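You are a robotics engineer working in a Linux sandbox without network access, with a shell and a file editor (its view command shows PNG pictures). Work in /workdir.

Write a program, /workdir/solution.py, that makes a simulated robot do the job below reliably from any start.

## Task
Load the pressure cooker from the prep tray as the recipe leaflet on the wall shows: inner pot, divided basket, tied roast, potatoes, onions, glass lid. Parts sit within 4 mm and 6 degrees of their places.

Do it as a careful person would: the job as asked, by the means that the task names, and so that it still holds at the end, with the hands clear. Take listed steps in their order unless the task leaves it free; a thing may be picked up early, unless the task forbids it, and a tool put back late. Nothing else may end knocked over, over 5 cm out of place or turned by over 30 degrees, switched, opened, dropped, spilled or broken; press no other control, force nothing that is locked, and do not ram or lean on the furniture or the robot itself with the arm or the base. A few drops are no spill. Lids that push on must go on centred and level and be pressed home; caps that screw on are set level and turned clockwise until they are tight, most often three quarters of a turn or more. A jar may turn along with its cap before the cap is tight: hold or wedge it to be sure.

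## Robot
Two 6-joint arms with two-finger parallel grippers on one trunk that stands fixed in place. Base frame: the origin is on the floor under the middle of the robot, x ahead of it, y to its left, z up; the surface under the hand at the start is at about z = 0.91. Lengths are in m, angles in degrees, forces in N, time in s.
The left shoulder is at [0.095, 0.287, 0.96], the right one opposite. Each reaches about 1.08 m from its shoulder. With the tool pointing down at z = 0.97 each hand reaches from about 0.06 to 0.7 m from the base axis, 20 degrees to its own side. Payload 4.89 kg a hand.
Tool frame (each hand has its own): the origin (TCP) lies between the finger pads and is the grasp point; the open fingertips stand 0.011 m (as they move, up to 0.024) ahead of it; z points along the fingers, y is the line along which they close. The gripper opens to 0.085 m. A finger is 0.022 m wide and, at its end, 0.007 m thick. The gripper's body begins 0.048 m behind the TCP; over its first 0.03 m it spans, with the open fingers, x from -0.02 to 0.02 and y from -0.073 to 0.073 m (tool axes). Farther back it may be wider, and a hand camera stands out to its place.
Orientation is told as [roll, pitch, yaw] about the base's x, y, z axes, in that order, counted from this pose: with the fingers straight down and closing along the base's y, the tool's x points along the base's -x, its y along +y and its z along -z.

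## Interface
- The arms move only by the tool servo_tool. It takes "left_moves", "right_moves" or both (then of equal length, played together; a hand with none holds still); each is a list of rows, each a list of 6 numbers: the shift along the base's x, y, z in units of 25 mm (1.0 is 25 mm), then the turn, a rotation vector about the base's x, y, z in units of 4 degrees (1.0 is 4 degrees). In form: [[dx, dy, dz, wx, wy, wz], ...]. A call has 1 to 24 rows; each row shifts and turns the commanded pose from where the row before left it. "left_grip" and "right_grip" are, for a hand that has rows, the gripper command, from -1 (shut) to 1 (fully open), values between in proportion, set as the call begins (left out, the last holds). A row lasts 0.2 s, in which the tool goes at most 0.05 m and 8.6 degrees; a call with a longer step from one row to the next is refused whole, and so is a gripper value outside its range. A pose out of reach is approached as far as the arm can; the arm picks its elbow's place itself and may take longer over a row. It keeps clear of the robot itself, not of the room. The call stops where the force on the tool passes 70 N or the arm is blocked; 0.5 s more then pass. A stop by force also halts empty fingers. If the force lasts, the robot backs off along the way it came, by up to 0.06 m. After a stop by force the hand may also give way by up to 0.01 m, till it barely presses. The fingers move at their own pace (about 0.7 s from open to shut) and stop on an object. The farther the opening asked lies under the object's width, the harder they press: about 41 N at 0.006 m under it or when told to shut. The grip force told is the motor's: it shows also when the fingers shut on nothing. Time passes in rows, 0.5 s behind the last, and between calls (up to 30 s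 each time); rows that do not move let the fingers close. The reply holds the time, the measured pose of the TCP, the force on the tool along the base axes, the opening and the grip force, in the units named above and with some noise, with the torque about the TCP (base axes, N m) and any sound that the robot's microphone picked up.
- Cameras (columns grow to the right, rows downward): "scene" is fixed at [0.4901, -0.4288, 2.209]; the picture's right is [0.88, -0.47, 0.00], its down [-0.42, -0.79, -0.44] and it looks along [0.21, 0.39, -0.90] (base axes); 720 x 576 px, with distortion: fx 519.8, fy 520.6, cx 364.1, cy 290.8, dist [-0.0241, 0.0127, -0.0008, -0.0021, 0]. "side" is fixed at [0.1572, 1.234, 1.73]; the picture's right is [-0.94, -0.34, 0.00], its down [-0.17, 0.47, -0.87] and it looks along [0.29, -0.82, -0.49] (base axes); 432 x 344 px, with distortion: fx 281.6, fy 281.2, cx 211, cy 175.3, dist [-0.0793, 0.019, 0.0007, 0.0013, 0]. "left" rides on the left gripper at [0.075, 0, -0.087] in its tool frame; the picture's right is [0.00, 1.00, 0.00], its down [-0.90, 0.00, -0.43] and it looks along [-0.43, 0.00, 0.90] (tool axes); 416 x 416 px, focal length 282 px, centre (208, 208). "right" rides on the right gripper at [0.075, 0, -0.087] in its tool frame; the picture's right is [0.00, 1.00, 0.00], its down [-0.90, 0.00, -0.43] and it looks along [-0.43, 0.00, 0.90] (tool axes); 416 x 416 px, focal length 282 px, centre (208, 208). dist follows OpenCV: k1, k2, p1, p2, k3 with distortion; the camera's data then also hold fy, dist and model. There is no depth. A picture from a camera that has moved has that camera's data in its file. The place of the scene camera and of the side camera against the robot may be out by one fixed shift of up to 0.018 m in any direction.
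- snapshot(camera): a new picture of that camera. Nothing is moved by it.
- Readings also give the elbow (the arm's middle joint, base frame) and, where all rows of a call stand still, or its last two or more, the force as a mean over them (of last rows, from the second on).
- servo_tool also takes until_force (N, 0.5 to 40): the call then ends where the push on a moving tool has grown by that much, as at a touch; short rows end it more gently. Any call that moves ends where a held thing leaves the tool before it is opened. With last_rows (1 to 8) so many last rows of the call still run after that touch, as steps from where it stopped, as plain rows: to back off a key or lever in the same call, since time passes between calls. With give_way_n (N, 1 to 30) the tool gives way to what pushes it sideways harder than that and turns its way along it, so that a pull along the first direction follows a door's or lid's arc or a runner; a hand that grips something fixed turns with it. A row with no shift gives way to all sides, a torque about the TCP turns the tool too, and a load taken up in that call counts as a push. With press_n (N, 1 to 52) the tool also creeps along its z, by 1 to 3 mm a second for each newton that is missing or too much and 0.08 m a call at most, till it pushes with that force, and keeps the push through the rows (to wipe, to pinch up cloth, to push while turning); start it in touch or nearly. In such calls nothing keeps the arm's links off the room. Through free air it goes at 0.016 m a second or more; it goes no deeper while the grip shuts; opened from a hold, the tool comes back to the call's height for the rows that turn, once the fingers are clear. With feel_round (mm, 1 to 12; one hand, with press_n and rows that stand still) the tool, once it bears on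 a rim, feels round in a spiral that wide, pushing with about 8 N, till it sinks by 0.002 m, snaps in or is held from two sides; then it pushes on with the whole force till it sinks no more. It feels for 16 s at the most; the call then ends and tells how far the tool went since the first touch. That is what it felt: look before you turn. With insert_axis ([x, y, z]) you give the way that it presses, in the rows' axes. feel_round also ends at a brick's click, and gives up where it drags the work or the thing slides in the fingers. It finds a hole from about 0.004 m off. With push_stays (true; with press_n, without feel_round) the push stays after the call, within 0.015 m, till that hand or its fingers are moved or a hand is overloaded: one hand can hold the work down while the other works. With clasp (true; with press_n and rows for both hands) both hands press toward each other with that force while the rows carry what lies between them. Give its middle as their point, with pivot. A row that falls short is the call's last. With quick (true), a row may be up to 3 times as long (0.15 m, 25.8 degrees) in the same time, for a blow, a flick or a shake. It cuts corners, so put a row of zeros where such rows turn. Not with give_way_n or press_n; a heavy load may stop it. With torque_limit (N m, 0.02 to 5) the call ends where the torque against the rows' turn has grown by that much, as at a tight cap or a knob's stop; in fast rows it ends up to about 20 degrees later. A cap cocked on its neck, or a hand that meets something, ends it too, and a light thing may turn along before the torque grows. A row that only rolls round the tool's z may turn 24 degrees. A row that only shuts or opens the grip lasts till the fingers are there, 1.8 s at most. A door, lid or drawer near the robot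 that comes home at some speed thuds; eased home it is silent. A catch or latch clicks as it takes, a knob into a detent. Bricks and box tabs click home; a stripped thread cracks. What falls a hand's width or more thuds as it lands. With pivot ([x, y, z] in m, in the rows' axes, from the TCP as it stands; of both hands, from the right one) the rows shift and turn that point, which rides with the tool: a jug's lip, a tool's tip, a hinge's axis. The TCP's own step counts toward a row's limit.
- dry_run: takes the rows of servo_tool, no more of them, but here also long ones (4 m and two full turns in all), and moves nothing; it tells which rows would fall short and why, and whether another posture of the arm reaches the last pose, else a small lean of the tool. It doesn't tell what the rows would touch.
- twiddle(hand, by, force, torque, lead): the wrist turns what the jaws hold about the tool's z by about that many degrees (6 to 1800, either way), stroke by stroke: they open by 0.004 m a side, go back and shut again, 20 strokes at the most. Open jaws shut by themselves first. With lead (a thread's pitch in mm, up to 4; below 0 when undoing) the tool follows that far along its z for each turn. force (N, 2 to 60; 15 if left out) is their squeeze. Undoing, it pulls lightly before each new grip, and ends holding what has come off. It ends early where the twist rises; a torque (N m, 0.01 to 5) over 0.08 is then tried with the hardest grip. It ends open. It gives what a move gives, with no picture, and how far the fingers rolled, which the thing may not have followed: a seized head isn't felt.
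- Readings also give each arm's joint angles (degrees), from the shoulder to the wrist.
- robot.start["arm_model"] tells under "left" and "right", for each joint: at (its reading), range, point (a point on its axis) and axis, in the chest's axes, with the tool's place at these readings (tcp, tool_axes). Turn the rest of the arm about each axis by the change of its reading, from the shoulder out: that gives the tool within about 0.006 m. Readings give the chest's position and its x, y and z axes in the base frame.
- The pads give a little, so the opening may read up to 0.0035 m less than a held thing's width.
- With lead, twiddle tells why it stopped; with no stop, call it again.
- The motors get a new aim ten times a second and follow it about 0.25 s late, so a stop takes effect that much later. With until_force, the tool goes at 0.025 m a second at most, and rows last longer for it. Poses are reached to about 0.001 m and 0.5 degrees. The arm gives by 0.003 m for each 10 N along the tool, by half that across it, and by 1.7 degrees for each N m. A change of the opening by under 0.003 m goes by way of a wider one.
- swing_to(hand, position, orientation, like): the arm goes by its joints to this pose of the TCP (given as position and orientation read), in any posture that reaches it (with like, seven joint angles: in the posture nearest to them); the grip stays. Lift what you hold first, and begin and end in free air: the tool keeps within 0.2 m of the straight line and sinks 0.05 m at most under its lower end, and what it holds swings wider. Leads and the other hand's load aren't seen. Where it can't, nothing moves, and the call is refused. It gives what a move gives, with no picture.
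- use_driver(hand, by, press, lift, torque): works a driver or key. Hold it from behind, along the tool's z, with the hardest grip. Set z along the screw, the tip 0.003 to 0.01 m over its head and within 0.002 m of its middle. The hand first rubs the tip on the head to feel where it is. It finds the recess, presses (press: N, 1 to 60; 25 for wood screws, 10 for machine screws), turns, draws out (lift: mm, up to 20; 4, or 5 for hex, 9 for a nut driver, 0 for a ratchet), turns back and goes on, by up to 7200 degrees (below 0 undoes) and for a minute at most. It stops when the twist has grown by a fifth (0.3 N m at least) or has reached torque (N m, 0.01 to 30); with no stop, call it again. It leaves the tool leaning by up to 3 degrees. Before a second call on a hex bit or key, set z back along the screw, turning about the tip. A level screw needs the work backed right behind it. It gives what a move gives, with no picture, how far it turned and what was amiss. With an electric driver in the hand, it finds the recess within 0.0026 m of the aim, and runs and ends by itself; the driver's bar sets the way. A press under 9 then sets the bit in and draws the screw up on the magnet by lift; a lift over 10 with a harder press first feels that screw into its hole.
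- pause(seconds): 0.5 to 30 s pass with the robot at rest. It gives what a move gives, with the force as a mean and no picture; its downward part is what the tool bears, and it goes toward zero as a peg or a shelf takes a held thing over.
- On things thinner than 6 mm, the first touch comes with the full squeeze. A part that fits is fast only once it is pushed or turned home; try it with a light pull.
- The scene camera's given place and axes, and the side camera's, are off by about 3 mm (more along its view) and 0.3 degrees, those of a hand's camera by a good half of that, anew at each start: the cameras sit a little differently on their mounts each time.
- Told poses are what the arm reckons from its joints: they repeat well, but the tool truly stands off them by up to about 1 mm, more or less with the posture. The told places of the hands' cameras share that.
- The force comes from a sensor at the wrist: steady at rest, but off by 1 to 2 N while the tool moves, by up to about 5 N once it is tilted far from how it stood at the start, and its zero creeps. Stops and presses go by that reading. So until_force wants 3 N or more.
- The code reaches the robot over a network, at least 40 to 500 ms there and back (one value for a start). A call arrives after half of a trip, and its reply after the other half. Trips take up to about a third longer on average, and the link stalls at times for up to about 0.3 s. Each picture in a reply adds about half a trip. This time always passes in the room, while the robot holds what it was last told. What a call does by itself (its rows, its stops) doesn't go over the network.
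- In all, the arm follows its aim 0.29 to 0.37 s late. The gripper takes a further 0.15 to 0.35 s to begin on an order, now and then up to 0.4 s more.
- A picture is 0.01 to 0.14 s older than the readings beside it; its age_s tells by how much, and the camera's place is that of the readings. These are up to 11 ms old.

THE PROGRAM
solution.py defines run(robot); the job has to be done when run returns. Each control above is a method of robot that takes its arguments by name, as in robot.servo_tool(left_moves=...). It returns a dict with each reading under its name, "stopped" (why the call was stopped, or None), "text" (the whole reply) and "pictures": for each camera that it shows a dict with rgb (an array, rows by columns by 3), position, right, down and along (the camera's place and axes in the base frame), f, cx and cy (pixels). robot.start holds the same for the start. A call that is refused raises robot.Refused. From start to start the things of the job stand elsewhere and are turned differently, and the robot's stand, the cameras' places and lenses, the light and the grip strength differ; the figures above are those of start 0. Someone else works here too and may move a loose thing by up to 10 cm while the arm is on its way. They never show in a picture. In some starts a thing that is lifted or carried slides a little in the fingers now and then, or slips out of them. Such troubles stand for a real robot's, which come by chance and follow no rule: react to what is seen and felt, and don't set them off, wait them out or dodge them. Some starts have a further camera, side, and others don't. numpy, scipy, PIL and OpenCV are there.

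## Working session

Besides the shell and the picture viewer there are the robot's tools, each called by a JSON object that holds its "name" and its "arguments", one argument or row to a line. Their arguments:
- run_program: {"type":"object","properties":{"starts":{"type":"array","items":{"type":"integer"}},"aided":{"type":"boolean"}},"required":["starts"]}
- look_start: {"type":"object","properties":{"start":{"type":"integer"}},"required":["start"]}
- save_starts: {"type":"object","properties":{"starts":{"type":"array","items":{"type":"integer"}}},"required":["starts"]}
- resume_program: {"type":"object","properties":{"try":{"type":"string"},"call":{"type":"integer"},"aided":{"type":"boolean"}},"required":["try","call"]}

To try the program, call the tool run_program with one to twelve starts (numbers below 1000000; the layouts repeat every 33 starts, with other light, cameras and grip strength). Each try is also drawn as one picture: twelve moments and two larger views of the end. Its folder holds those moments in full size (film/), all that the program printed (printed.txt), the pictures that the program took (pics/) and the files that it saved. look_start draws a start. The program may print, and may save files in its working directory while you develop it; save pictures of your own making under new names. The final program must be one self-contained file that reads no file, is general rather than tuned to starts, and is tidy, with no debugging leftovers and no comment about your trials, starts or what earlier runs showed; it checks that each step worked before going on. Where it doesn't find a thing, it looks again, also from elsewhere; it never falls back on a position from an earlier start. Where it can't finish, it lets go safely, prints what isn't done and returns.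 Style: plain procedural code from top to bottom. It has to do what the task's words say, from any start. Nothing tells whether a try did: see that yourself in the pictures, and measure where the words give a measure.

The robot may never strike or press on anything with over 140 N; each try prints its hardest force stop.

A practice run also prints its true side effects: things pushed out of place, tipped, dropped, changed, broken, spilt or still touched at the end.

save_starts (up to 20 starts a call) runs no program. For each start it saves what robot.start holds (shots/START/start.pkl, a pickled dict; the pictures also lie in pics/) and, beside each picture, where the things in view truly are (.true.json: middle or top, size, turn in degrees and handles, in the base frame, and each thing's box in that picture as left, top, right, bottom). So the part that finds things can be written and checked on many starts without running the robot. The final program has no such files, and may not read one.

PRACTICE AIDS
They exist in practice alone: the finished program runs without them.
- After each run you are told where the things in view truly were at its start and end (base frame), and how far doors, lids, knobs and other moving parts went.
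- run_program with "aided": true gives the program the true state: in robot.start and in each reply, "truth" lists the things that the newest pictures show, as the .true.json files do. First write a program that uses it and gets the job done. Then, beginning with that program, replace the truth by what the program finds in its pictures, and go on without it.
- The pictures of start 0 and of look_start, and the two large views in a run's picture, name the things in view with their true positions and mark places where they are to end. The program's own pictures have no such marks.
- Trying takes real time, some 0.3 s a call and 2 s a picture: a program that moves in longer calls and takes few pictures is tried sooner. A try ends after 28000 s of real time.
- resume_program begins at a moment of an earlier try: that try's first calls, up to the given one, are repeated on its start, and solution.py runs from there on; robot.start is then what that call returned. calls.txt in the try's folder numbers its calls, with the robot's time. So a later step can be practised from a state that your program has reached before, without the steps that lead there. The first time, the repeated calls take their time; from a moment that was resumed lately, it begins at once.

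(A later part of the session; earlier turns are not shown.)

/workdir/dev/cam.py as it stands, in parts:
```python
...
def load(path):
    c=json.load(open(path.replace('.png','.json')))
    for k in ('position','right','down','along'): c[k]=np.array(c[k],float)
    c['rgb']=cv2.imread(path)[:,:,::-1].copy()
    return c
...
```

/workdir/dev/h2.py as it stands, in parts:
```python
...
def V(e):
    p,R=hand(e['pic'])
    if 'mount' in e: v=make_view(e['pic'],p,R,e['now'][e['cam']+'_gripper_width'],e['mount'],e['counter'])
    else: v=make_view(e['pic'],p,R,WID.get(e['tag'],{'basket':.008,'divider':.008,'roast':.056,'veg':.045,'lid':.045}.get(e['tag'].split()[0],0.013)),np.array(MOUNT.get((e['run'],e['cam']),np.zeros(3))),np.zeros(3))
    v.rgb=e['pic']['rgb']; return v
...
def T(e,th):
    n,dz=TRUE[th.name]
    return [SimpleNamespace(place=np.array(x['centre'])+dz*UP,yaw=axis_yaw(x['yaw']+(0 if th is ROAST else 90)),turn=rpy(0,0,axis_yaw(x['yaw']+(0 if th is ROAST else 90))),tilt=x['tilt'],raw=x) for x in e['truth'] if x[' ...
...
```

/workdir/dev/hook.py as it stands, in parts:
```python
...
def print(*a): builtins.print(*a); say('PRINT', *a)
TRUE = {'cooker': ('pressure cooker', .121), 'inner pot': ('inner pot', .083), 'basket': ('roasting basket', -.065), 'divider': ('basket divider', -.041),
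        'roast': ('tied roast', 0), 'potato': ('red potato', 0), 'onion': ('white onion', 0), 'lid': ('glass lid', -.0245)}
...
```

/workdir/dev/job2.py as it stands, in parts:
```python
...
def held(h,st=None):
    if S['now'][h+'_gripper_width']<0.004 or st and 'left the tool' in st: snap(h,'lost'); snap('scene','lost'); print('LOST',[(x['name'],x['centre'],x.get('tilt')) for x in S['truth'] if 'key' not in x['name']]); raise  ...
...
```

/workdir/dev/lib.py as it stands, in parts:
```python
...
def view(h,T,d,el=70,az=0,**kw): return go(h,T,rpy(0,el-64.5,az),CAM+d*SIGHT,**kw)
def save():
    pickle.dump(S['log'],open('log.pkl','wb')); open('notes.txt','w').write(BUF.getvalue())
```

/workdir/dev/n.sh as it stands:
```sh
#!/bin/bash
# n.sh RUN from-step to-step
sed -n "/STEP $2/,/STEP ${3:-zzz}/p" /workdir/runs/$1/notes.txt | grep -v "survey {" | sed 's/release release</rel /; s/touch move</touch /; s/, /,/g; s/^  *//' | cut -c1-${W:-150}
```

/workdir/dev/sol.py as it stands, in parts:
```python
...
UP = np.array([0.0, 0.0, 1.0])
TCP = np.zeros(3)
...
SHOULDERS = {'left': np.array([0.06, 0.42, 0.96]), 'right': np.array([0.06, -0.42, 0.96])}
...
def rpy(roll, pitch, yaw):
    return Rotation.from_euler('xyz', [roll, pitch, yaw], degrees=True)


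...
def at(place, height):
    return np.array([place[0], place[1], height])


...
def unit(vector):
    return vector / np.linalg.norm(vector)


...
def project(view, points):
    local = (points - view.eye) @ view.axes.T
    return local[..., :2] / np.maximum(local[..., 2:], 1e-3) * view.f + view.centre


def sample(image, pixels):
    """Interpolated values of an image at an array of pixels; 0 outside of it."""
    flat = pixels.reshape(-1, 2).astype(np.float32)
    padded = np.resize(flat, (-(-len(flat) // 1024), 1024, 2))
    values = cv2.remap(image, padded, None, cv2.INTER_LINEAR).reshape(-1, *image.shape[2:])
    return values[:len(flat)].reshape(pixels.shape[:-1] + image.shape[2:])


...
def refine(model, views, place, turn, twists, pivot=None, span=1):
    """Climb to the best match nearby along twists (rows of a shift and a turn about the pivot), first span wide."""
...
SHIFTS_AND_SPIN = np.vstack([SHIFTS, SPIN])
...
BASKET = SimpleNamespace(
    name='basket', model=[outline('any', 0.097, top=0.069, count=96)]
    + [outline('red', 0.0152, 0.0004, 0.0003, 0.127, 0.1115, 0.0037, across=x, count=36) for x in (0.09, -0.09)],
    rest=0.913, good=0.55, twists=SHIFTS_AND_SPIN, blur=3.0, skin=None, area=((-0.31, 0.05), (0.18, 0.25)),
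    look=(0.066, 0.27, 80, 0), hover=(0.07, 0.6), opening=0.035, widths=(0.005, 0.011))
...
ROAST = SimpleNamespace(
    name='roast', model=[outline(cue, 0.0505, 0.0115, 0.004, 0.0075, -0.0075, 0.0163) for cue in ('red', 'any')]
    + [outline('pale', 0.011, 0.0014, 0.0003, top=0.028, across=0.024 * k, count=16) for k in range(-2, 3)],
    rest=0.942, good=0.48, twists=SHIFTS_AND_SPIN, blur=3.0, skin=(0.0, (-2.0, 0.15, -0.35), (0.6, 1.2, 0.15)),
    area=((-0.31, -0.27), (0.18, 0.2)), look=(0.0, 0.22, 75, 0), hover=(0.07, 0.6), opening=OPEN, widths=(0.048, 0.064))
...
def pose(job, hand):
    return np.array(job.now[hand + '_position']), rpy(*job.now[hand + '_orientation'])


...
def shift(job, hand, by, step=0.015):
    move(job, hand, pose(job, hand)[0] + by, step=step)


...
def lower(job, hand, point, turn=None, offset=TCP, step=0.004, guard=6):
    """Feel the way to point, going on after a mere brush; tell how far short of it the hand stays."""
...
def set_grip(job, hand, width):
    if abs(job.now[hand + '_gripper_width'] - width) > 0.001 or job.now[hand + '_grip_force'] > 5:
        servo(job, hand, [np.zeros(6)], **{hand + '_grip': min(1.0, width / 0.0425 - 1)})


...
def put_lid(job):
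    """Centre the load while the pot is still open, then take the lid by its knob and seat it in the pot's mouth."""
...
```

```bash
cd /workdir && cat > dev/t28.py <<'E'
import sys,glob; sys.path.insert(0,'/workdir/dev')
from h2 import *
from PIL import Image
ims=[]
for d in sorted(glob.glob('/workdir/runs/02[58]_*')+glob.glob('/workdir/runs/034*')):
    L=pickle.load(open(d+'/log.pkl','rb'))
    E=[e for e in L if 'photo<put_roast' in e['tag']]
    if not E: continue
    e=E[0]; t=T(e,ROAST)[0]; v=V(e); tcp,held=v.tcp,v.turn
    twists = np.array([np.r_[held.apply(by), held.apply(about)] for by, about in (([0.002, 0, 0], TCP), ([0, 0, 0.002], TCP), (TCP, [0, 1.5, 0]))])
    f=refine(ROAST.model,[v],tcp-0.01*UP,held,twists,span=3)
    a=[x for x in L if 'roast_placed' in x['tag']][0]; ta=T(a,ROAST)[0]; b=T(a,BASKET)[0]
    print(d[-11:],'tilt',t.tilt,'ext',round(np.diff(t.raw['foot_top_z'])[0]*1000),'rel',(t.place-tcp)*1000,'fit pitch %.1f'%f.turn.as_euler('xyz',degrees=True)[1],'w',e['now']['left_gripper_width'],'g',e['now']['left_grip_force'],'T',e['now']['left_torque'],'->',(ta.place-b.place)[:2]*1000,ta.tilt)
    if d[-11:] in('034_start75','034_start46'): ims+= [e['pic']['rgb'],a['pic']['rgb']]
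Image.fromarray(np.vstack([np.hstack(ims[:2]),np.hstack(ims[2:])])).save('/workdir/view/a.png')
E
python3 dev/t28.py
```

```text
/025_start0 tilt 0 ext 57 rel [  1.3   0.9 -11.8] fit pitch -0.0 w 0.0556 g 17.3 T [-0.01, 0.22, 0.02] -> [-3.  0.] 0
/025_start1 tilt 0 ext 57 rel [  0.4   0.7 -11.8] fit pitch -0.1 w 0.0557 g 17.5 T [0.03, 0.0, 0.0] -> [-2.  1.] 0
025_start21 tilt 5 ext 68 rel [  1.5  -0.9 -11.6] fit pitch -5.5 w 0.0557 g 17.6 T [0.07, 0.14, 0.02] -> [-3.  4.] 0
025_start23 tilt 3 ext 64 rel [  1.7  -1.8 -11.5] fit pitch -4.1 w 0.0552 g 19.8 T [-0.01, -0.04, 0.01] -> [-2.  0.] 0
025_start24 tilt 1 ext 60 rel [  1.3   0.4 -12.2] fit pitch -1.5 w 0.0556 g 18.0 T [-0.02, -0.05, 0.0] -> [-3. -1.] 0
/025_start3 tilt 2 ext 62 rel [  1.8  -0.9 -11.3] fit pitch -2.2 w 0.0555 g 17.9 T [0.07, 0.04, 0.02] -> [0. 0.] 0
/025_start6 tilt 5 ext 67 rel [  2.1   0.  -11.1] fit pitch -5.3 w 0.056 g 16.7 T [-0.07, -0.03, -0.01] -> [-2.  0.] 0
/025_start8 tilt 6 ext 71 rel [  3.4  -1.1 -11. ] fit pitch -6.3 w 0.0558 g 17.3 T [0.06, 0.13, -0.02] -> [-1.  0.] 0
028_start35 tilt 1 ext 58 rel [  0.    0.9 -11. ] fit pitch -1.3 w 0.0551 g 21.2 T [0.15, 0.0, 0.0] -> [-2.  0.] 0
028_start37 tilt 0 ext 56 rel [  2.2   1.2 -12.5] fit pitch 0.4 w 0.0556 g 19.7 T [-0.01, 0.04, 0.02] -> [1. 2.] 0
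028_start38 tilt 3 ext 60 rel [  0.4   0.6 -14.6] fit pitch -0.1 w 0.0556 g 18.1 T [-0.04, 0.14, 0.01] -> [ 1. -5.] 0
028_start40 tilt 0 ext 57 rel [  0.9  -0.7 -11.9] fit pitch 0.6 w 0.0556 g 18.1 T [0.02, 0.03, 0.0] -> [0. 0.] 0
028_start44 tilt 0 ext 57 rel [  0.4  -0.2 -11.5] fit pitch -0.9 w 0.0556 g 16.7 T [0.05, 0.01, 0.01] -> [0. 0.] 0
028_start46 tilt 0 ext 57 rel [  1.4   0.2 -12.8] fit pitch -0.6 w 0.0556 g 16.8 T [0.09, 0.02, 0.02] -> [-1. -1.] 0
028_start63 tilt 6 ext 71 rel [  2.5  -1.1 -11.9] fit pitch -8.1 w 0.0554 g 20.1 T [0.0, 0.03, 0.02] -> [1. 0.] 0
034_start38 tilt 0 ext 57 rel [ -0.1   0.3 -13.3] fit pitch -0.8 w 0.0556 g 16.3 T [-0.06, 0.1, 0.01] -> [-1.  0.] 0
034_start44 tilt 0 ext 56 rel [  0.3  -0.  -11.2] fit pitch -0.7 w 0.0551 g 21.6 T [0.1, -0.08, 0.01] -> [0. 1.] 0
034_start45 tilt 3 ext 60 rel [  1.    0.1 -13.2] fit pitch -0.8 w 0.055 g 23.9 T [-0.06, 0.04, 0.01] -> [-2.  5.] 0
034_start46 tilt 0 ext 56 rel [  2.1   0.2 -11.3] fit pitch -1.1 w 0.0556 g 17.6 T [0.09, 0.04, 0.01] -> [-1.  0.] 0
034_start69 tilt 1 ext 58 rel [  1.6   0.9 -10.7] fit pitch 0.1 w 0.0556 g 17.7 T [-0.14, -0.01, 0.02] -> [0. 0.] 0
034_start71 tilt 0 ext 56 rel [  0.7  -0.  -11.7] fit pitch -0.4 w 0.0557 g 19.6 T [0.02, 0.02, 0.0] -> [ 1. -1.] 0
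034_start75 tilt 5 ext 62 rel [  2.1   0.4 -15.1] fit pitch -0.8 w 0.0557 g 16.5 T [0.15, 0.11, 0.02] -> [ 0. -5.] 25
034_start80 tilt 5 ext 68 rel [  2.3  -0.7 -11.3] fit pitch -5.2 w 0.0556 g 17.8 T [-0.06, 0.08, 0.01] -> [ 1. -1.] 0
```

View /workdir/view/a.png

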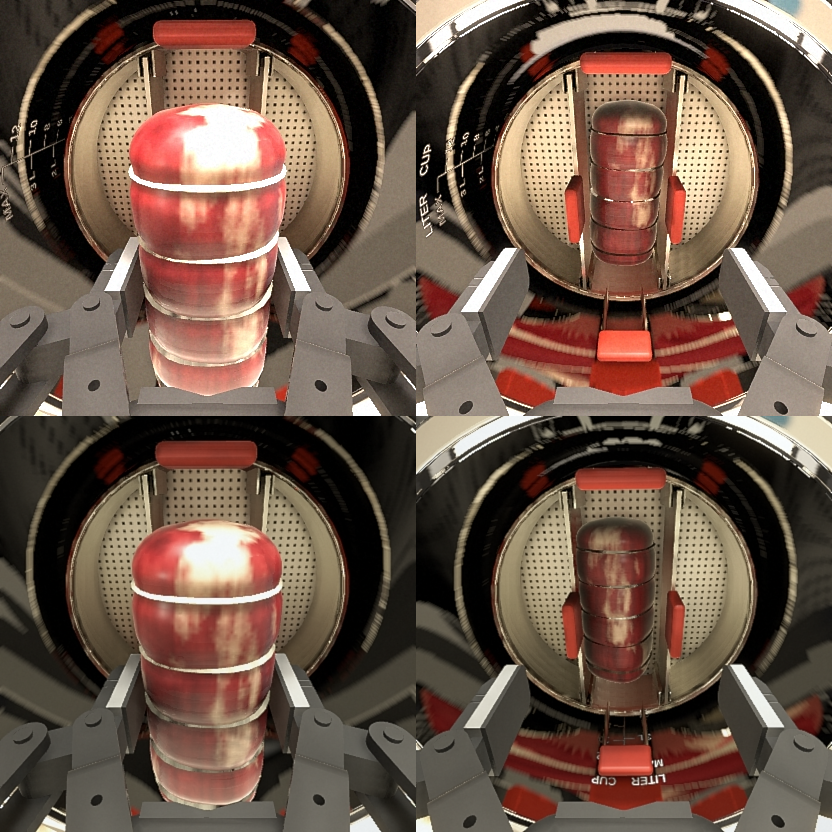

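```bash
cd /workdir && cat > dev/t29.py <<'E'
import sys,glob; sys.path.insert(0,'/workdir/dev')
from h2 import *
BACK = np.array([[x, 0.0265 * np.sin(a), 0.0255 * np.cos(a)] for x in np.arange(-0.052, -0.005, 0.001) for a in np.radians(np.arange(-45, 46, 2))])
def marbling(view, place, turn):
    r = sample(view.tones[..., 1], project(view, place + turn.apply(BACK))).reshape(-1, 46)
    r = r - cv2.GaussianBlur(r, (0, 0), 5)
    r -= r.mean(1, keepdims=True)
    return unit(r.ravel())
for d in sorted(glob.glob('/workdir/runs/02[58]_*')+glob.glob('/workdir/runs/034*')):
    L=pickle.load(open(d+'/log.pkl','rb'))
    E=[e for e in L if 'photo<put_roast' in e['tag']]
    if not E: continue
    e=E[0]; t=T(e,ROAST)[0]; v=V(e); tcp,held=v.tcp,v.turn
    twists = np.array([np.r_[held.apply(by), held.apply(about)] for by, about in (([0.002, 0, 0], TCP), ([0, 0, 0.002], TCP), (TCP, [0, 1.5, 0]))])
    f=refine(ROAST.model,[v],tcp-0.01*UP,held,twists,span=3)
    h=[x for x in L if 'photo<grasp<put_roast' in x['tag']][-1]; vh=V(h); th=T(h,ROAST)[0]
    g=refine(ROAST.model,[vh],th.place,th.turn,SHIFTS_AND_SPIN)
    ref=marbling(vh,g.place,g.turn)
    best=max((marbling(v,f.place+f.turn.apply([dx,0,0]),f.turn*rpy(r,0,0))@ref,r,dx) for r in np.arange(-20,20,0.5) for dx in (-0.002,-0.001,0,0.001,0.002))
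    a=[x for x in L if 'roast_placed' in x['tag']][0]; ta=T(a,ROAST)[0]; b=T(a,BASKET)[0]
    print(d[-11:],'tilt',t.tilt,'pitch %.1f'%f.turn.as_euler('xyz',degrees=True)[1],'ncc %.2f roll %.1f dx %.3f'%best,'->',(ta.place-b.place)[:2]*1000,ta.tilt)
E
python3 dev/t29.py
```

```text
/025_start0 tilt 0 pitch -0.0 ncc 0.82 roll -1.5 dx 0.001 -> [-3.  0.] 0
/025_start1 tilt 0 pitch -0.1 ncc 0.82 roll -1.5 dx 0.001 -> [-2.  1.] 0
025_start21 tilt 5 pitch -5.5 ncc 0.74 roll -1.0 dx 0.001 -> [-3.  4.] 0
025_start23 tilt 3 pitch -4.1 ncc 0.49 roll 1.5 dx 0.002 -> [-2.  0.] 0
025_start24 tilt 1 pitch -1.5 ncc 0.79 roll 2.0 dx 0.001 -> [-3. -1.] 0
/025_start3 tilt 2 pitch -2.2 ncc 0.77 roll 2.0 dx 0.001 -> [0. 0.] 0
/025_start6 tilt 5 pitch -5.3 ncc 0.75 roll 0.0 dx 0.001 -> [-2.  0.] 0
/025_start8 tilt 6 pitch -6.3 ncc 0.80 roll 0.5 dx 0.001 -> [-1.  0.] 0
028_start35 tilt 1 pitch -1.3 ncc 0.77 roll 0.0 dx 0.001 -> [-2.  0.] 0
028_start37 tilt 0 pitch 0.4 ncc 0.84 roll -1.0 dx 0.001 -> [1. 2.] 0
028_start38 tilt 3 pitch -0.1 ncc 0.73 roll -6.0 dx 0.001 -> [ 1. -5.] 0
028_start40 tilt 0 pitch 0.6 ncc 0.77 roll 1.5 dx 0.001 -> [0. 0.] 0
028_start44 tilt 0 pitch -0.9 ncc 0.71 roll -2.5 dx 0.001 -> [0. 0.] 0
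028_start46 tilt 0 pitch -0.6 ncc 0.74 roll -1.5 dx 0.001 -> [-1. -1.] 0
028_start63 tilt 6 pitch -8.1 ncc 0.78 roll 0.0 dx 0.001 -> [1. 0.] 0
034_start38 tilt 0 pitch -0.8 ncc 0.76 roll -2.5 dx 0.001 -> [-1.  0.] 0
034_start44 tilt 0 pitch -0.7 ncc 0.70 roll -2.5 dx 0.001 -> [0. 1.] 0
034_start45 tilt 3 pitch -0.8 ncc 0.76 roll 2.5 dx 0.001 -> [-2.  5.] 0
034_start46 tilt 0 pitch -1.1 ncc 0.75 roll -1.5 dx 0.002 -> [-1.  0.] 0
034_start69 tilt 1 pitch 0.1 ncc 0.80 roll -1.0 dx 0.001 -> [0. 0.] 0
034_start71 tilt 0 pitch -0.4 ncc 0.78 roll 0.5 dx 0.001 -> [ 1. -1.] 0
034_start75 tilt 5 pitch -0.8 ncc 0.77 roll 4.0 dx 0.001 -> [ 0. -5.] 25
034_start80 tilt 5 pitch -5.2 ncc 0.80 roll 2.0 dx 0.001 -> [ 1. -1.] 0
```

```bash
cd /workdir && cat > dev/x7.py <<'E'

def run(robot):
    ROLL, WIDTH, DY = -5, 0.064, 0.0
    job = SimpleNamespace(robot=robot, now=robot.pause(seconds=0.5), hand='left', hold=None, surveys=0, leads={}, cooker=None, mounts={}, counter={})
    job.turns = {hand: rpy(*job.now[hand + '_orientation']) for hand in SHOULDERS}
    def truth():
        t = robot.snapshot(camera='left')['truth']; t = t if isinstance(t, list) else t['things']
        return {x['name']: x for x in t}
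    T = truth(); b = np.array(T['roasting basket']['centre']); yaw = T['roasting basket']['yaw'] % 180 - 90
    def see(tag):
        T = truth(); r = job.now; x = T['tied roast']
        print(tag, ((np.array(r['left_position']) - at(b, 0)) * 1000).round(1).tolist(), r['left_orientation'], r['left_force'], r['left_gripper_width'], r['left_grip_force'],
              ((np.array(x['centre']) - at(b, 0)) * 1000).round().tolist(), x['yaw'], x['tilt'], x['foot_top_z'])
        return np.array(x['centre'])
    p = see('start'); tcp, turn = pose(job, 'left'); off = turn.inv().apply(p - tcp)
    lower(job, 'left', at(b, 1.1175 + off[2] + 0.0006 * abs(ROLL)) + [0.0016, DY, 0], rpy(ROLL, 0, yaw), off); see('low')
    set_grip(job, 'left', WIDTH); shift(job, 'left', 0.04 * UP); see('after')
E
cat dev/sol.py dev/x7.py > solution.py
```

```text
(no output)
```

{"name": "resume_program", "arguments": {
  "try": "034_start75",
  "call": 194,
  "aided": true
}}

```text
start 75: the program ran to its end; ended at 416 s after 8 calls; force stops 0; side effects: none; picture: runs/035_start75/film.png
truly, at the start (base frame, m): inner pot middle [0.48, 0.815, 0.992], turned -82.0 degrees; roasting basket middle [0.412, 0.493, 0.979], turned 102.0 degrees; basket divider middle [0.453, 0.312, 0.955], turned -89.0 degrees; basket divider middle [0.454, 0.267, 0.955], turned -89.0 degrees; tied roast middle [0.456, 0.194, 0.942], turned 3.0 degrees; red potato middle [0.413, 0.109, 0.935], turned -89.0 degrees; white onion middle [0.503, 0.111, 0.936], turned -89.0 degrees; red potato middle [0.515, -0.078, 0.931], turned -176.0 degrees; white onion middle [0.521, 0.023, 0.936], turned -107.0 degrees; glass lid middle [0.755, 0.756, 0.935], turned -90.0 degrees; plus key middle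 [0.607, 0.421, 1.068], slid to -0.0 (shut 0.0, open 0.002); minus key middle [0.61, 0.509, 1.068], slid to -0.0 (shut 0.0, open 0.002); meat key middle [0.608, 0.465, 1.022], slid to -0.0 (shut 0.0, open 0.002); steam key middle [0.607, 0.429, 1.022], slid to -0.0 (shut 0.0, open 0.002); rice key middle [0.61, 0.501, 1.022], slid to -0.0 (shut 0.0, open 0.002); slow key middle [0.608, 0.465, 0.993], slid to -0.0 (shut 0.0, open 0.002)
truly, at the end (base frame, m): inner pot middle [0.766, 0.46, 1.078], turned -92.0 degrees; roasting basket middle [0.765, 0.46, 1.065], turned 89.0 degrees; basket divider middle [0.764, 0.424, 1.055], turned -91.0 degrees; basket divider middle [0.766, 0.495, 1.055], turned -91.0 degrees; tied roast middle [0.767, 0.455, 1.043], turned -1.0 degrees; red potato middle [0.413, 0.109, 0.935], turned -89.0 degrees; white onion middle [0.503, 0.111, 0.936], turned -89.0 degrees; red potato middle [0.515, -0.078, 0.931], turned -176.0 degrees; white onion middle [0.521, 0.023, 0.936], turned -107.0 degrees; glass lid middle [0.755, 0.756, 0.935], turned -90.0 degrees; pressure cooker middle [0.765, 0.46, 1.031], turned -92.0 degrees; cancel key middle [0.609, 0.491, 0.961], slid to -0.0 (shut 0.0, open 0.002); start key middle [0.607, 0.439, 0.961], slid to -0.0 (shut 0.0, open 0.002); cooker cord middle [1.031, 0.327, 0.918]; pressure lid middle [0.815, 0.095, 0.954], turned -70.0 degrees; prep tray middle [0.454, 0.282, 0.921], turned -89.0 degrees
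truly, parts that move: plus key slides from 0 (shut) to 2 (open) mm: -0 at the start, -0 to -0 on the way, -0 at the end; minus key slides from 0 (shut) to 2 (open) mm: -0 at the start, -0 to -0 on the way, -0 at the end; meat key slides from 0 (shut) to 2 (open) mm: -0 at the start, -0 to -0 on the way, -0 at the end; steam key slides from 0 (shut) to 2 (open) mm: -0 at the start, -0 to -0 on the way, -0 at the end; rice key slides from 0 (shut) to 2 (open) mm: -0 at the start, -0 to -0 on the way, -0 at the end; slow key slides from 0 (shut) to 2 (open) mm: -0 at the start, -0 to -0 on the way, -0 at the end; warm key slides from 0 (shut) to 2 (open) mm: -0 at the start, -0 to -0 on the way, -0 at the end; sear key slides from 0 (shut) to 2 (open) mm: -0 at the start, -0 to -0 on the way, -0 at the end
start [-1.0, 0.1, 1160.1] [0.2, 0.1, -1.3] [1.1, -1.2, -3.2] 0.0557 15.7 [0.0, 0.0, 1146.0] -1.0 5 [1.115, 1.177]
low [1.0, 0.7, 1120.4] [-4.9, -0.2, -0.7] [-0.2, -0.9, -3.5] 0.0557 16.4 [2.0, 0.0, 1107.0] -1.0 0 [1.079, 1.135]
after [0.3, 0.6, 1160.2] [-5.1, 0.2, -1.1] [0.4, -0.8, -0.4] 0.064 0.1 [2.0, -5.0, 1043.0] -1.0 26 [1.005, 1.081]
```

```bash
cd /workdir && sed -i 's/ROLL, WIDTH, DY = .*/ROLL, WIDTH, DY = 0, 0.085, 0.0/' dev/x7.py && cat dev/sol.py dev/x7.py > solution.py
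```

```text
(no output)
```

{"name": "resume_program", "arguments": {
  "try": "034_start75",
  "call": 194,
  "aided": true
}}

```text
start 75: the program ran to its end; ended at 417 s after 8 calls; force stops 0; side effects: none; picture: runs/036_start75/film.png
truly, at the start (base frame, m): inner pot middle [0.48, 0.815, 0.992], turned -82.0 degrees; roasting basket middle [0.412, 0.493, 0.979], turned 102.0 degrees; basket divider middle [0.453, 0.312, 0.955], turned -89.0 degrees; basket divider middle [0.454, 0.267, 0.955], turned -89.0 degrees; tied roast middle [0.456, 0.194, 0.942], turned 3.0 degrees; red potato middle [0.413, 0.109, 0.935], turned -89.0 degrees; white onion middle [0.503, 0.111, 0.936], turned -89.0 degrees; red potato middle [0.515, -0.078, 0.931], turned -176.0 degrees; white onion middle [0.521, 0.023, 0.936], turned -107.0 degrees; glass lid middle [0.755, 0.756, 0.935], turned -90.0 degrees; plus key middle [0.607, 0.421, 1.068], slid to -0.0 (shut 0.0, open 0.002); minus key middle [0.61, 0.509, 1.068], slid to -0.0 (shut 0.0, open 0.002); meat key middle [0.608, 0.465, 1.022], slid to -0.0 (shut 0.0, open 0.002); steam key middle [0.607, 0.429, 1.022], slid to -0.0 (shut 0.0, open 0.002); rice key middle [0.61, 0.501, 1.022], slid to -0.0 (shut 0.0, open 0.002); slow key middle [0.608, 0.465, 0.993], slid to -0.0 (shut 0.0, open 0.002)
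truly, at the end (base frame, m): inner pot middle [0.766, 0.46, 1.078], turned -92.0 degrees; roasting basket middle [0.765, 0.46, 1.065], turned 89.0 degrees; basket divider middle [0.764, 0.424, 1.055], turned -91.0 degrees; basket divider middle [0.765, 0.495, 1.055], turned -91.0 degrees; tied roast middle [0.764, 0.455, 1.043], turned -1.0 degrees; red potato middle [0.413, 0.109, 0.935], turned -89.0 degrees; white onion middle [0.503, 0.111, 0.936], turned -89.0 degrees; red potato middle [0.515, -0.078, 0.931], turned -176.0 degrees; white onion middle [0.521, 0.023, 0.936], turned -107.0 degrees; glass lid middle [0.755, 0.756, 0.935], turned -90.0 degrees; pressure cooker middle [0.765, 0.46, 1.031], turned -92.0 degrees; start key middle [0.607, 0.439, 0.961], slid to -0.0 (shut 0.0, open 0.002); cancel key middle [0.609, 0.491, 0.961], slid to -0.0 (shut 0.0, open 0.002); cooker cord middle [1.031, 0.327, 0.918]; pressure lid middle [0.815, 0.095, 0.954], turned -70.0 degrees; prep tray middle [0.454, 0.282, 0.921], turned -89.0 degrees
truly, parts that move: plus key slides from 0 (shut) to 2 (open) mm: -0 at the start, -0 to -0 on the way, -0 at the end; minus key slides from 0 (shut) to 2 (open) mm: -0 at the start, -0 to -0 on the way, -0 at the end; meat key slides from 0 (shut) to 2 (open) mm: -0 at the start, -0 to -0 on the way, -0 at the end; steam key slides from 0 (shut) to 2 (open) mm: -0 at the start, -0 to -0 on the way, -0 at the end; rice key slides from 0 (shut) to 2 (open) mm: -0 at the start, -0 to -0 on the way, -0 at the end; slow key slides from 0 (shut) to 2 (open) mm: -0 at the start, -0 to -0 on the way, -0 at the end; cancel key slides from 0 (shut) to 2 (open) mm: -0 at the start, -0 to -0 on the way, -0 at the end; start key slides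 from 0 (shut) to 2 (open) mm: -0 at the start, -0 to -0 on the way, -0 at the end
start [-1.1, -0.2, 1160.2] [0.2, 0.1, -1.3] [1.1, -1.2, -3.2] 0.0557 16.0 [0.0, 0.0, 1146.0] -1.0 5 [1.115, 1.177]
low [0.1, 0.0, 1117.4] [0.2, 0.1, -0.8] [0.3, -0.9, -3.1] 0.0557 16.2 [1.0, 0.0, 1104.0] -1.0 5 [1.073, 1.135]
after [-0.1, -0.6, 1157.5] [-0.2, 0.2, -0.8] [0.5, -1.0, 0.3] 0.0851 0.1 [-1.0, -5.0, 1043.0] -1.0 26 [1.005, 1.081]
```

```bash
cd /workdir && python3 - <<'E'
import glob,re
for d in sorted(glob.glob('runs/028_*')+glob.glob('runs/034_*')):
    N=open(d+'/notes.txt').read()
    if 'STEP lid' not in N: continue
    N=N[N.index('STEP lid'):]
    z=[float(m) for m in re.findall(r'touch lower<seat_lid t\d+ p\[[-\d.]+,[-\d.]+,([\d.]+)\]',N)]
    pr=re.findall(r'press (\d+) t\d+ p\[([-\d.]+),([-\d.]+),([\d.]+)\] o\[[-\d.]+, [-\d.]+, ([-\d.]+)',N)
    w=re.findall(r'w(0\.04\d+)',N)
    print(d[5:],z[-1:],['%s:%.1f'%(n,float(h)-z[-1]) for n,x,y,h,_ in pr],w[0],w[-1],
      re.findall(r'pot_placed<basket_placed<put_lid.*TRUE (\S+) (\S+)',N)[-1:],
      [(a,b,c) for a,b,c in re.findall(r'lid_placed lid score \S+ (last \S+ )?err (\S+) TRUE (\S+ \S+)',N)][:3])
E
W=170 dev/n.sh 034_start71 'second potato' 'first onion' | sed -n 12,32p; sed -n 238,246p runs/034_start71/calls.txt
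```

```text
#231 see_basket<see_vegetables<vegetable_placed basket score 0.96 err [-0.4,-1.1,0.0] yaw 0.2 TRUE [1.0,-1.0,1065.0] y-92 t0
#231 veg potato score 1.19 rel [24.0,-63.8] err [-0.4,-0.6,0.0] TRUE [23.0,-66.0,1035.0] y-167 t0
#231 veg potato score 1.02 rel [-25.1,-66.8] err [-0.7,-0.1,0.0] TRUE [-26.0,-68.0,1035.0] y-63 t0
#240 rel slide<vegetable_placed t588 p[-26.1,-65.8,1068.4] o[0.0,-12.8,-114.9] F[1.0,-3.0,18.4] w0.0368 g21 
PRINT second potato: the arm does not reach there
#242 rel let_go t593 p[-27.4,-64.1,1099.2] o[-0.4,-13.3,-114.7] F[0.3,0.2,0.1] w0.0453 g0 
#250 see_basket<see_vegetables<vegetable_placed basket score 1.02 err [-0.1,-0.8,0.0] yaw 0.2 TRUE [1.0,-1.0,1065.0] y-92 t0
#250 veg potato score 1.17 rel [24.0,-64.2] err [-0.2,-0.7,0.0] TRUE [23.0,-66.0,1035.0] y-167 t0
#250 veg potato score 1.01 rel [-25.2,-66.5] err [-0.5,-0.5,0.0] TRUE [-26.0,-67.0,1035.0] y-68 t0
#259 rel slide<vegetable_placed t635 p[-26.7,-64.9,1069.2] o[0.4,-12.9,-114.8] F[-0.3,-1.7,25.6] w0.0352 g8 
PRINT second potato: the arm does not reach there
#261 rel let_go t641 p[-27.6,-64.5,1096.7] o[-1.3,-13.2,-114.4] F[0.4,0.4,-0.3] w0.0455 g0 
#269 see_basket<see_vegetables<vegetable_placed basket score 0.96 err [-0.5,-0.9,0.0] yaw 0.2 TRUE [1.0,-1.0,1065.0] y-92 t0
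#269 veg potato score 1.17 rel [24.5,-63.8] err [-1.1,-0.5,0.0] TRUE [24.0,-66.0,1035.0] y-167 t0
#269 veg potato score 1.03 rel [-25.9,-66.0] err [-0.6,-0.1,0.0] TRUE [-27.0,-67.0,1035.0] y-70 t0
#269 STEP first onion t660
238 584.9 s servo_tool
239 586.4 s servo_tool
240 587.7 s servo_tool
241 590.5 s servo_tool
242 593.0 s servo_tool
243 595.6 s servo_tool
244 597.9 s servo_tool
245 603.6 s servo_tool
246 604.7 s servo_toolTraceback (most recent call last):
  File "<stdin>", line 9, in <module>
IndexError: list index out of range
```

```bash
cd /workdir && cat > dev/lid.py <<'E'
import glob,re,sys
for d in sorted(sum((glob.glob('runs/%s_*'%r) for r in sys.argv[1:]),[])):
    N=open(d+'/notes.txt').read()
    if 'STEP lid' not in N: continue
    N=N[N.index('STEP lid'):]
    z=[float(m) for m in re.findall(r'touch \S*lower<seat_lid\S* t\d+ p\[[-\d.]+,[-\d.]+,([\d.]+)\]',N)]
    pr=re.findall(r'press (\d+) t\d+ p\[([-\d.]+),([-\d.]+),([\d.]+)\]',N)
    w=re.findall(r'w(0\.04\d+)',N)
    print(d[5:],' '.join('%s:%.1f'%(n,float(h)-z[-1]) for n,x,y,h in pr) if z else '?',w[:1]+w[-1:],
      'pot',*[' '.join(x) for x in re.findall(r'pot_placed<basket_placed<put_lid.*TRUE (\S+),\S+ (\S+)',N)[-1:]],'| lid',
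      *['e%s T%s;'%x for x in re.findall(r'\d lid_placed lid score \S+ err (\S+),\S+ TRUE (\S+ \S+)',N)][:3])
E
python3 dev/lid.py 028 034
```

```text
028_start35 8:-3.5 48:-6.4 ['0.0449', '0.0449'] pot [0.0,-1.0 y-92 | lid e[-0.4,-0.6 T[-1.0,-1.0,1179.0] y-91; e[-0.2,-0.6 T[1.0,-1.0,1179.0] y-91;
028_start37 8:-3.6 48:-6.1 ['0.0448', '0.0448'] pot [-1.0,0.0 y-92 | lid e[-3.3,-0.2 T[-1.0,0.0,1179.0] y-91; e[-2.8,-0.0 T[2.0,1.0,1179.0] y-91;
028_start40 8:-3.0 48:-6.2 ['0.0448', '0.0448'] pot [0.0,0.0 y-92 | lid e[-0.2,0.2 T[-2.0,0.0,1179.0] y-91; e[-0.7,-0.1 T[0.0,1.0,1179.0] y-91;
028_start44 8:-3.6 48:-6.6 ['0.0448', '0.0448'] pot [1.0,1.0 y-2 | lid e[-1.0,0.3 T[1.0,0.0,1179.0] y-91;
028_start63 8:-1.7 48:-6.6 ['0.0449', '0.0449'] pot [-1.0,-1.0 y-92 | lid e[0.1,0.1 T[-4.0,-3.0,1179.0] y-91; e[0.4,-0.6 T[0.0,0.0,1179.0] y-90;
034_start38 8:-2.8 48:-6.2 ['0.0448', '0.0448'] pot [0.0,0.0 y-92 | lid e[-0.1,0.4 T[-1.0,0.0,1179.0] y-90;
034_start44 8:-3.7 48:-6.4 ['0.0448', '0.0448'] pot [-1.0,0.0 y-2 | lid e[-0.2,0.4 T[-2.0,-1.0,1179.0] y-91; e[-0.5,0.4 T[1.0,0.0,1179.0] y-91;
034_start45 8:-6.5 ['0.0448', '0.0448'] pot [-2.0,0.0 y88 | lid e[-1.7,0.3 T[-2.0,0.0,1179.0] y-91; e[-1.8,-0.1 T[1.0,0.0,1179.0] y-91;
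034_start46 8:-1.9 48:-6.5 ['0.0448', '0.0448'] pot [0.0,-1.0 y160 | lid e[-0.7,-0.1 T[-1.0,-1.0,1179.0] y-91; e[-0.4,0.7 T[0.0,0.0,1179.0] y-91;
034_start69 8:-2.8 48:-6.8 ['0.0449', '0.0445'] pot [-2.0,0.0 y-92 | lid e[-2.5,-0.6 T[-2.0,-1.0,1179.0] y-92; e[-2.2,-0.5 T[1.0,0.0,1179.0] y-93;
034_start71 8:-2.6 48:-6.5 ['0.0449', '0.0449'] pot [2.0,0.0 y-92 | lid e[-1.3,-1.0 T[2.0,0.0,1179.0] y-92;
034_start75 8:-0.5 48:-1.3 8:-1.0 48:-5.3 ['0.0449', '0.0440'] pot [1.0,0.0 y-92 | lid e[0.4,-0.0 T[-4.0,0.0,1181.0] y-95; e[0.5,-0.0 T[-4.0,0.0,1181.0] y-95; e[0.1,0.1 T[-4.0,0.0,1181.0] y-95;
034_start80 8:-2.7 48:-6.4 ['0.0448', '0.0448'] pot [1.0,-1.0 y-94 | lid e[-0.9,0.4 T[1.0,-1.0,1179.0] y-92;
```

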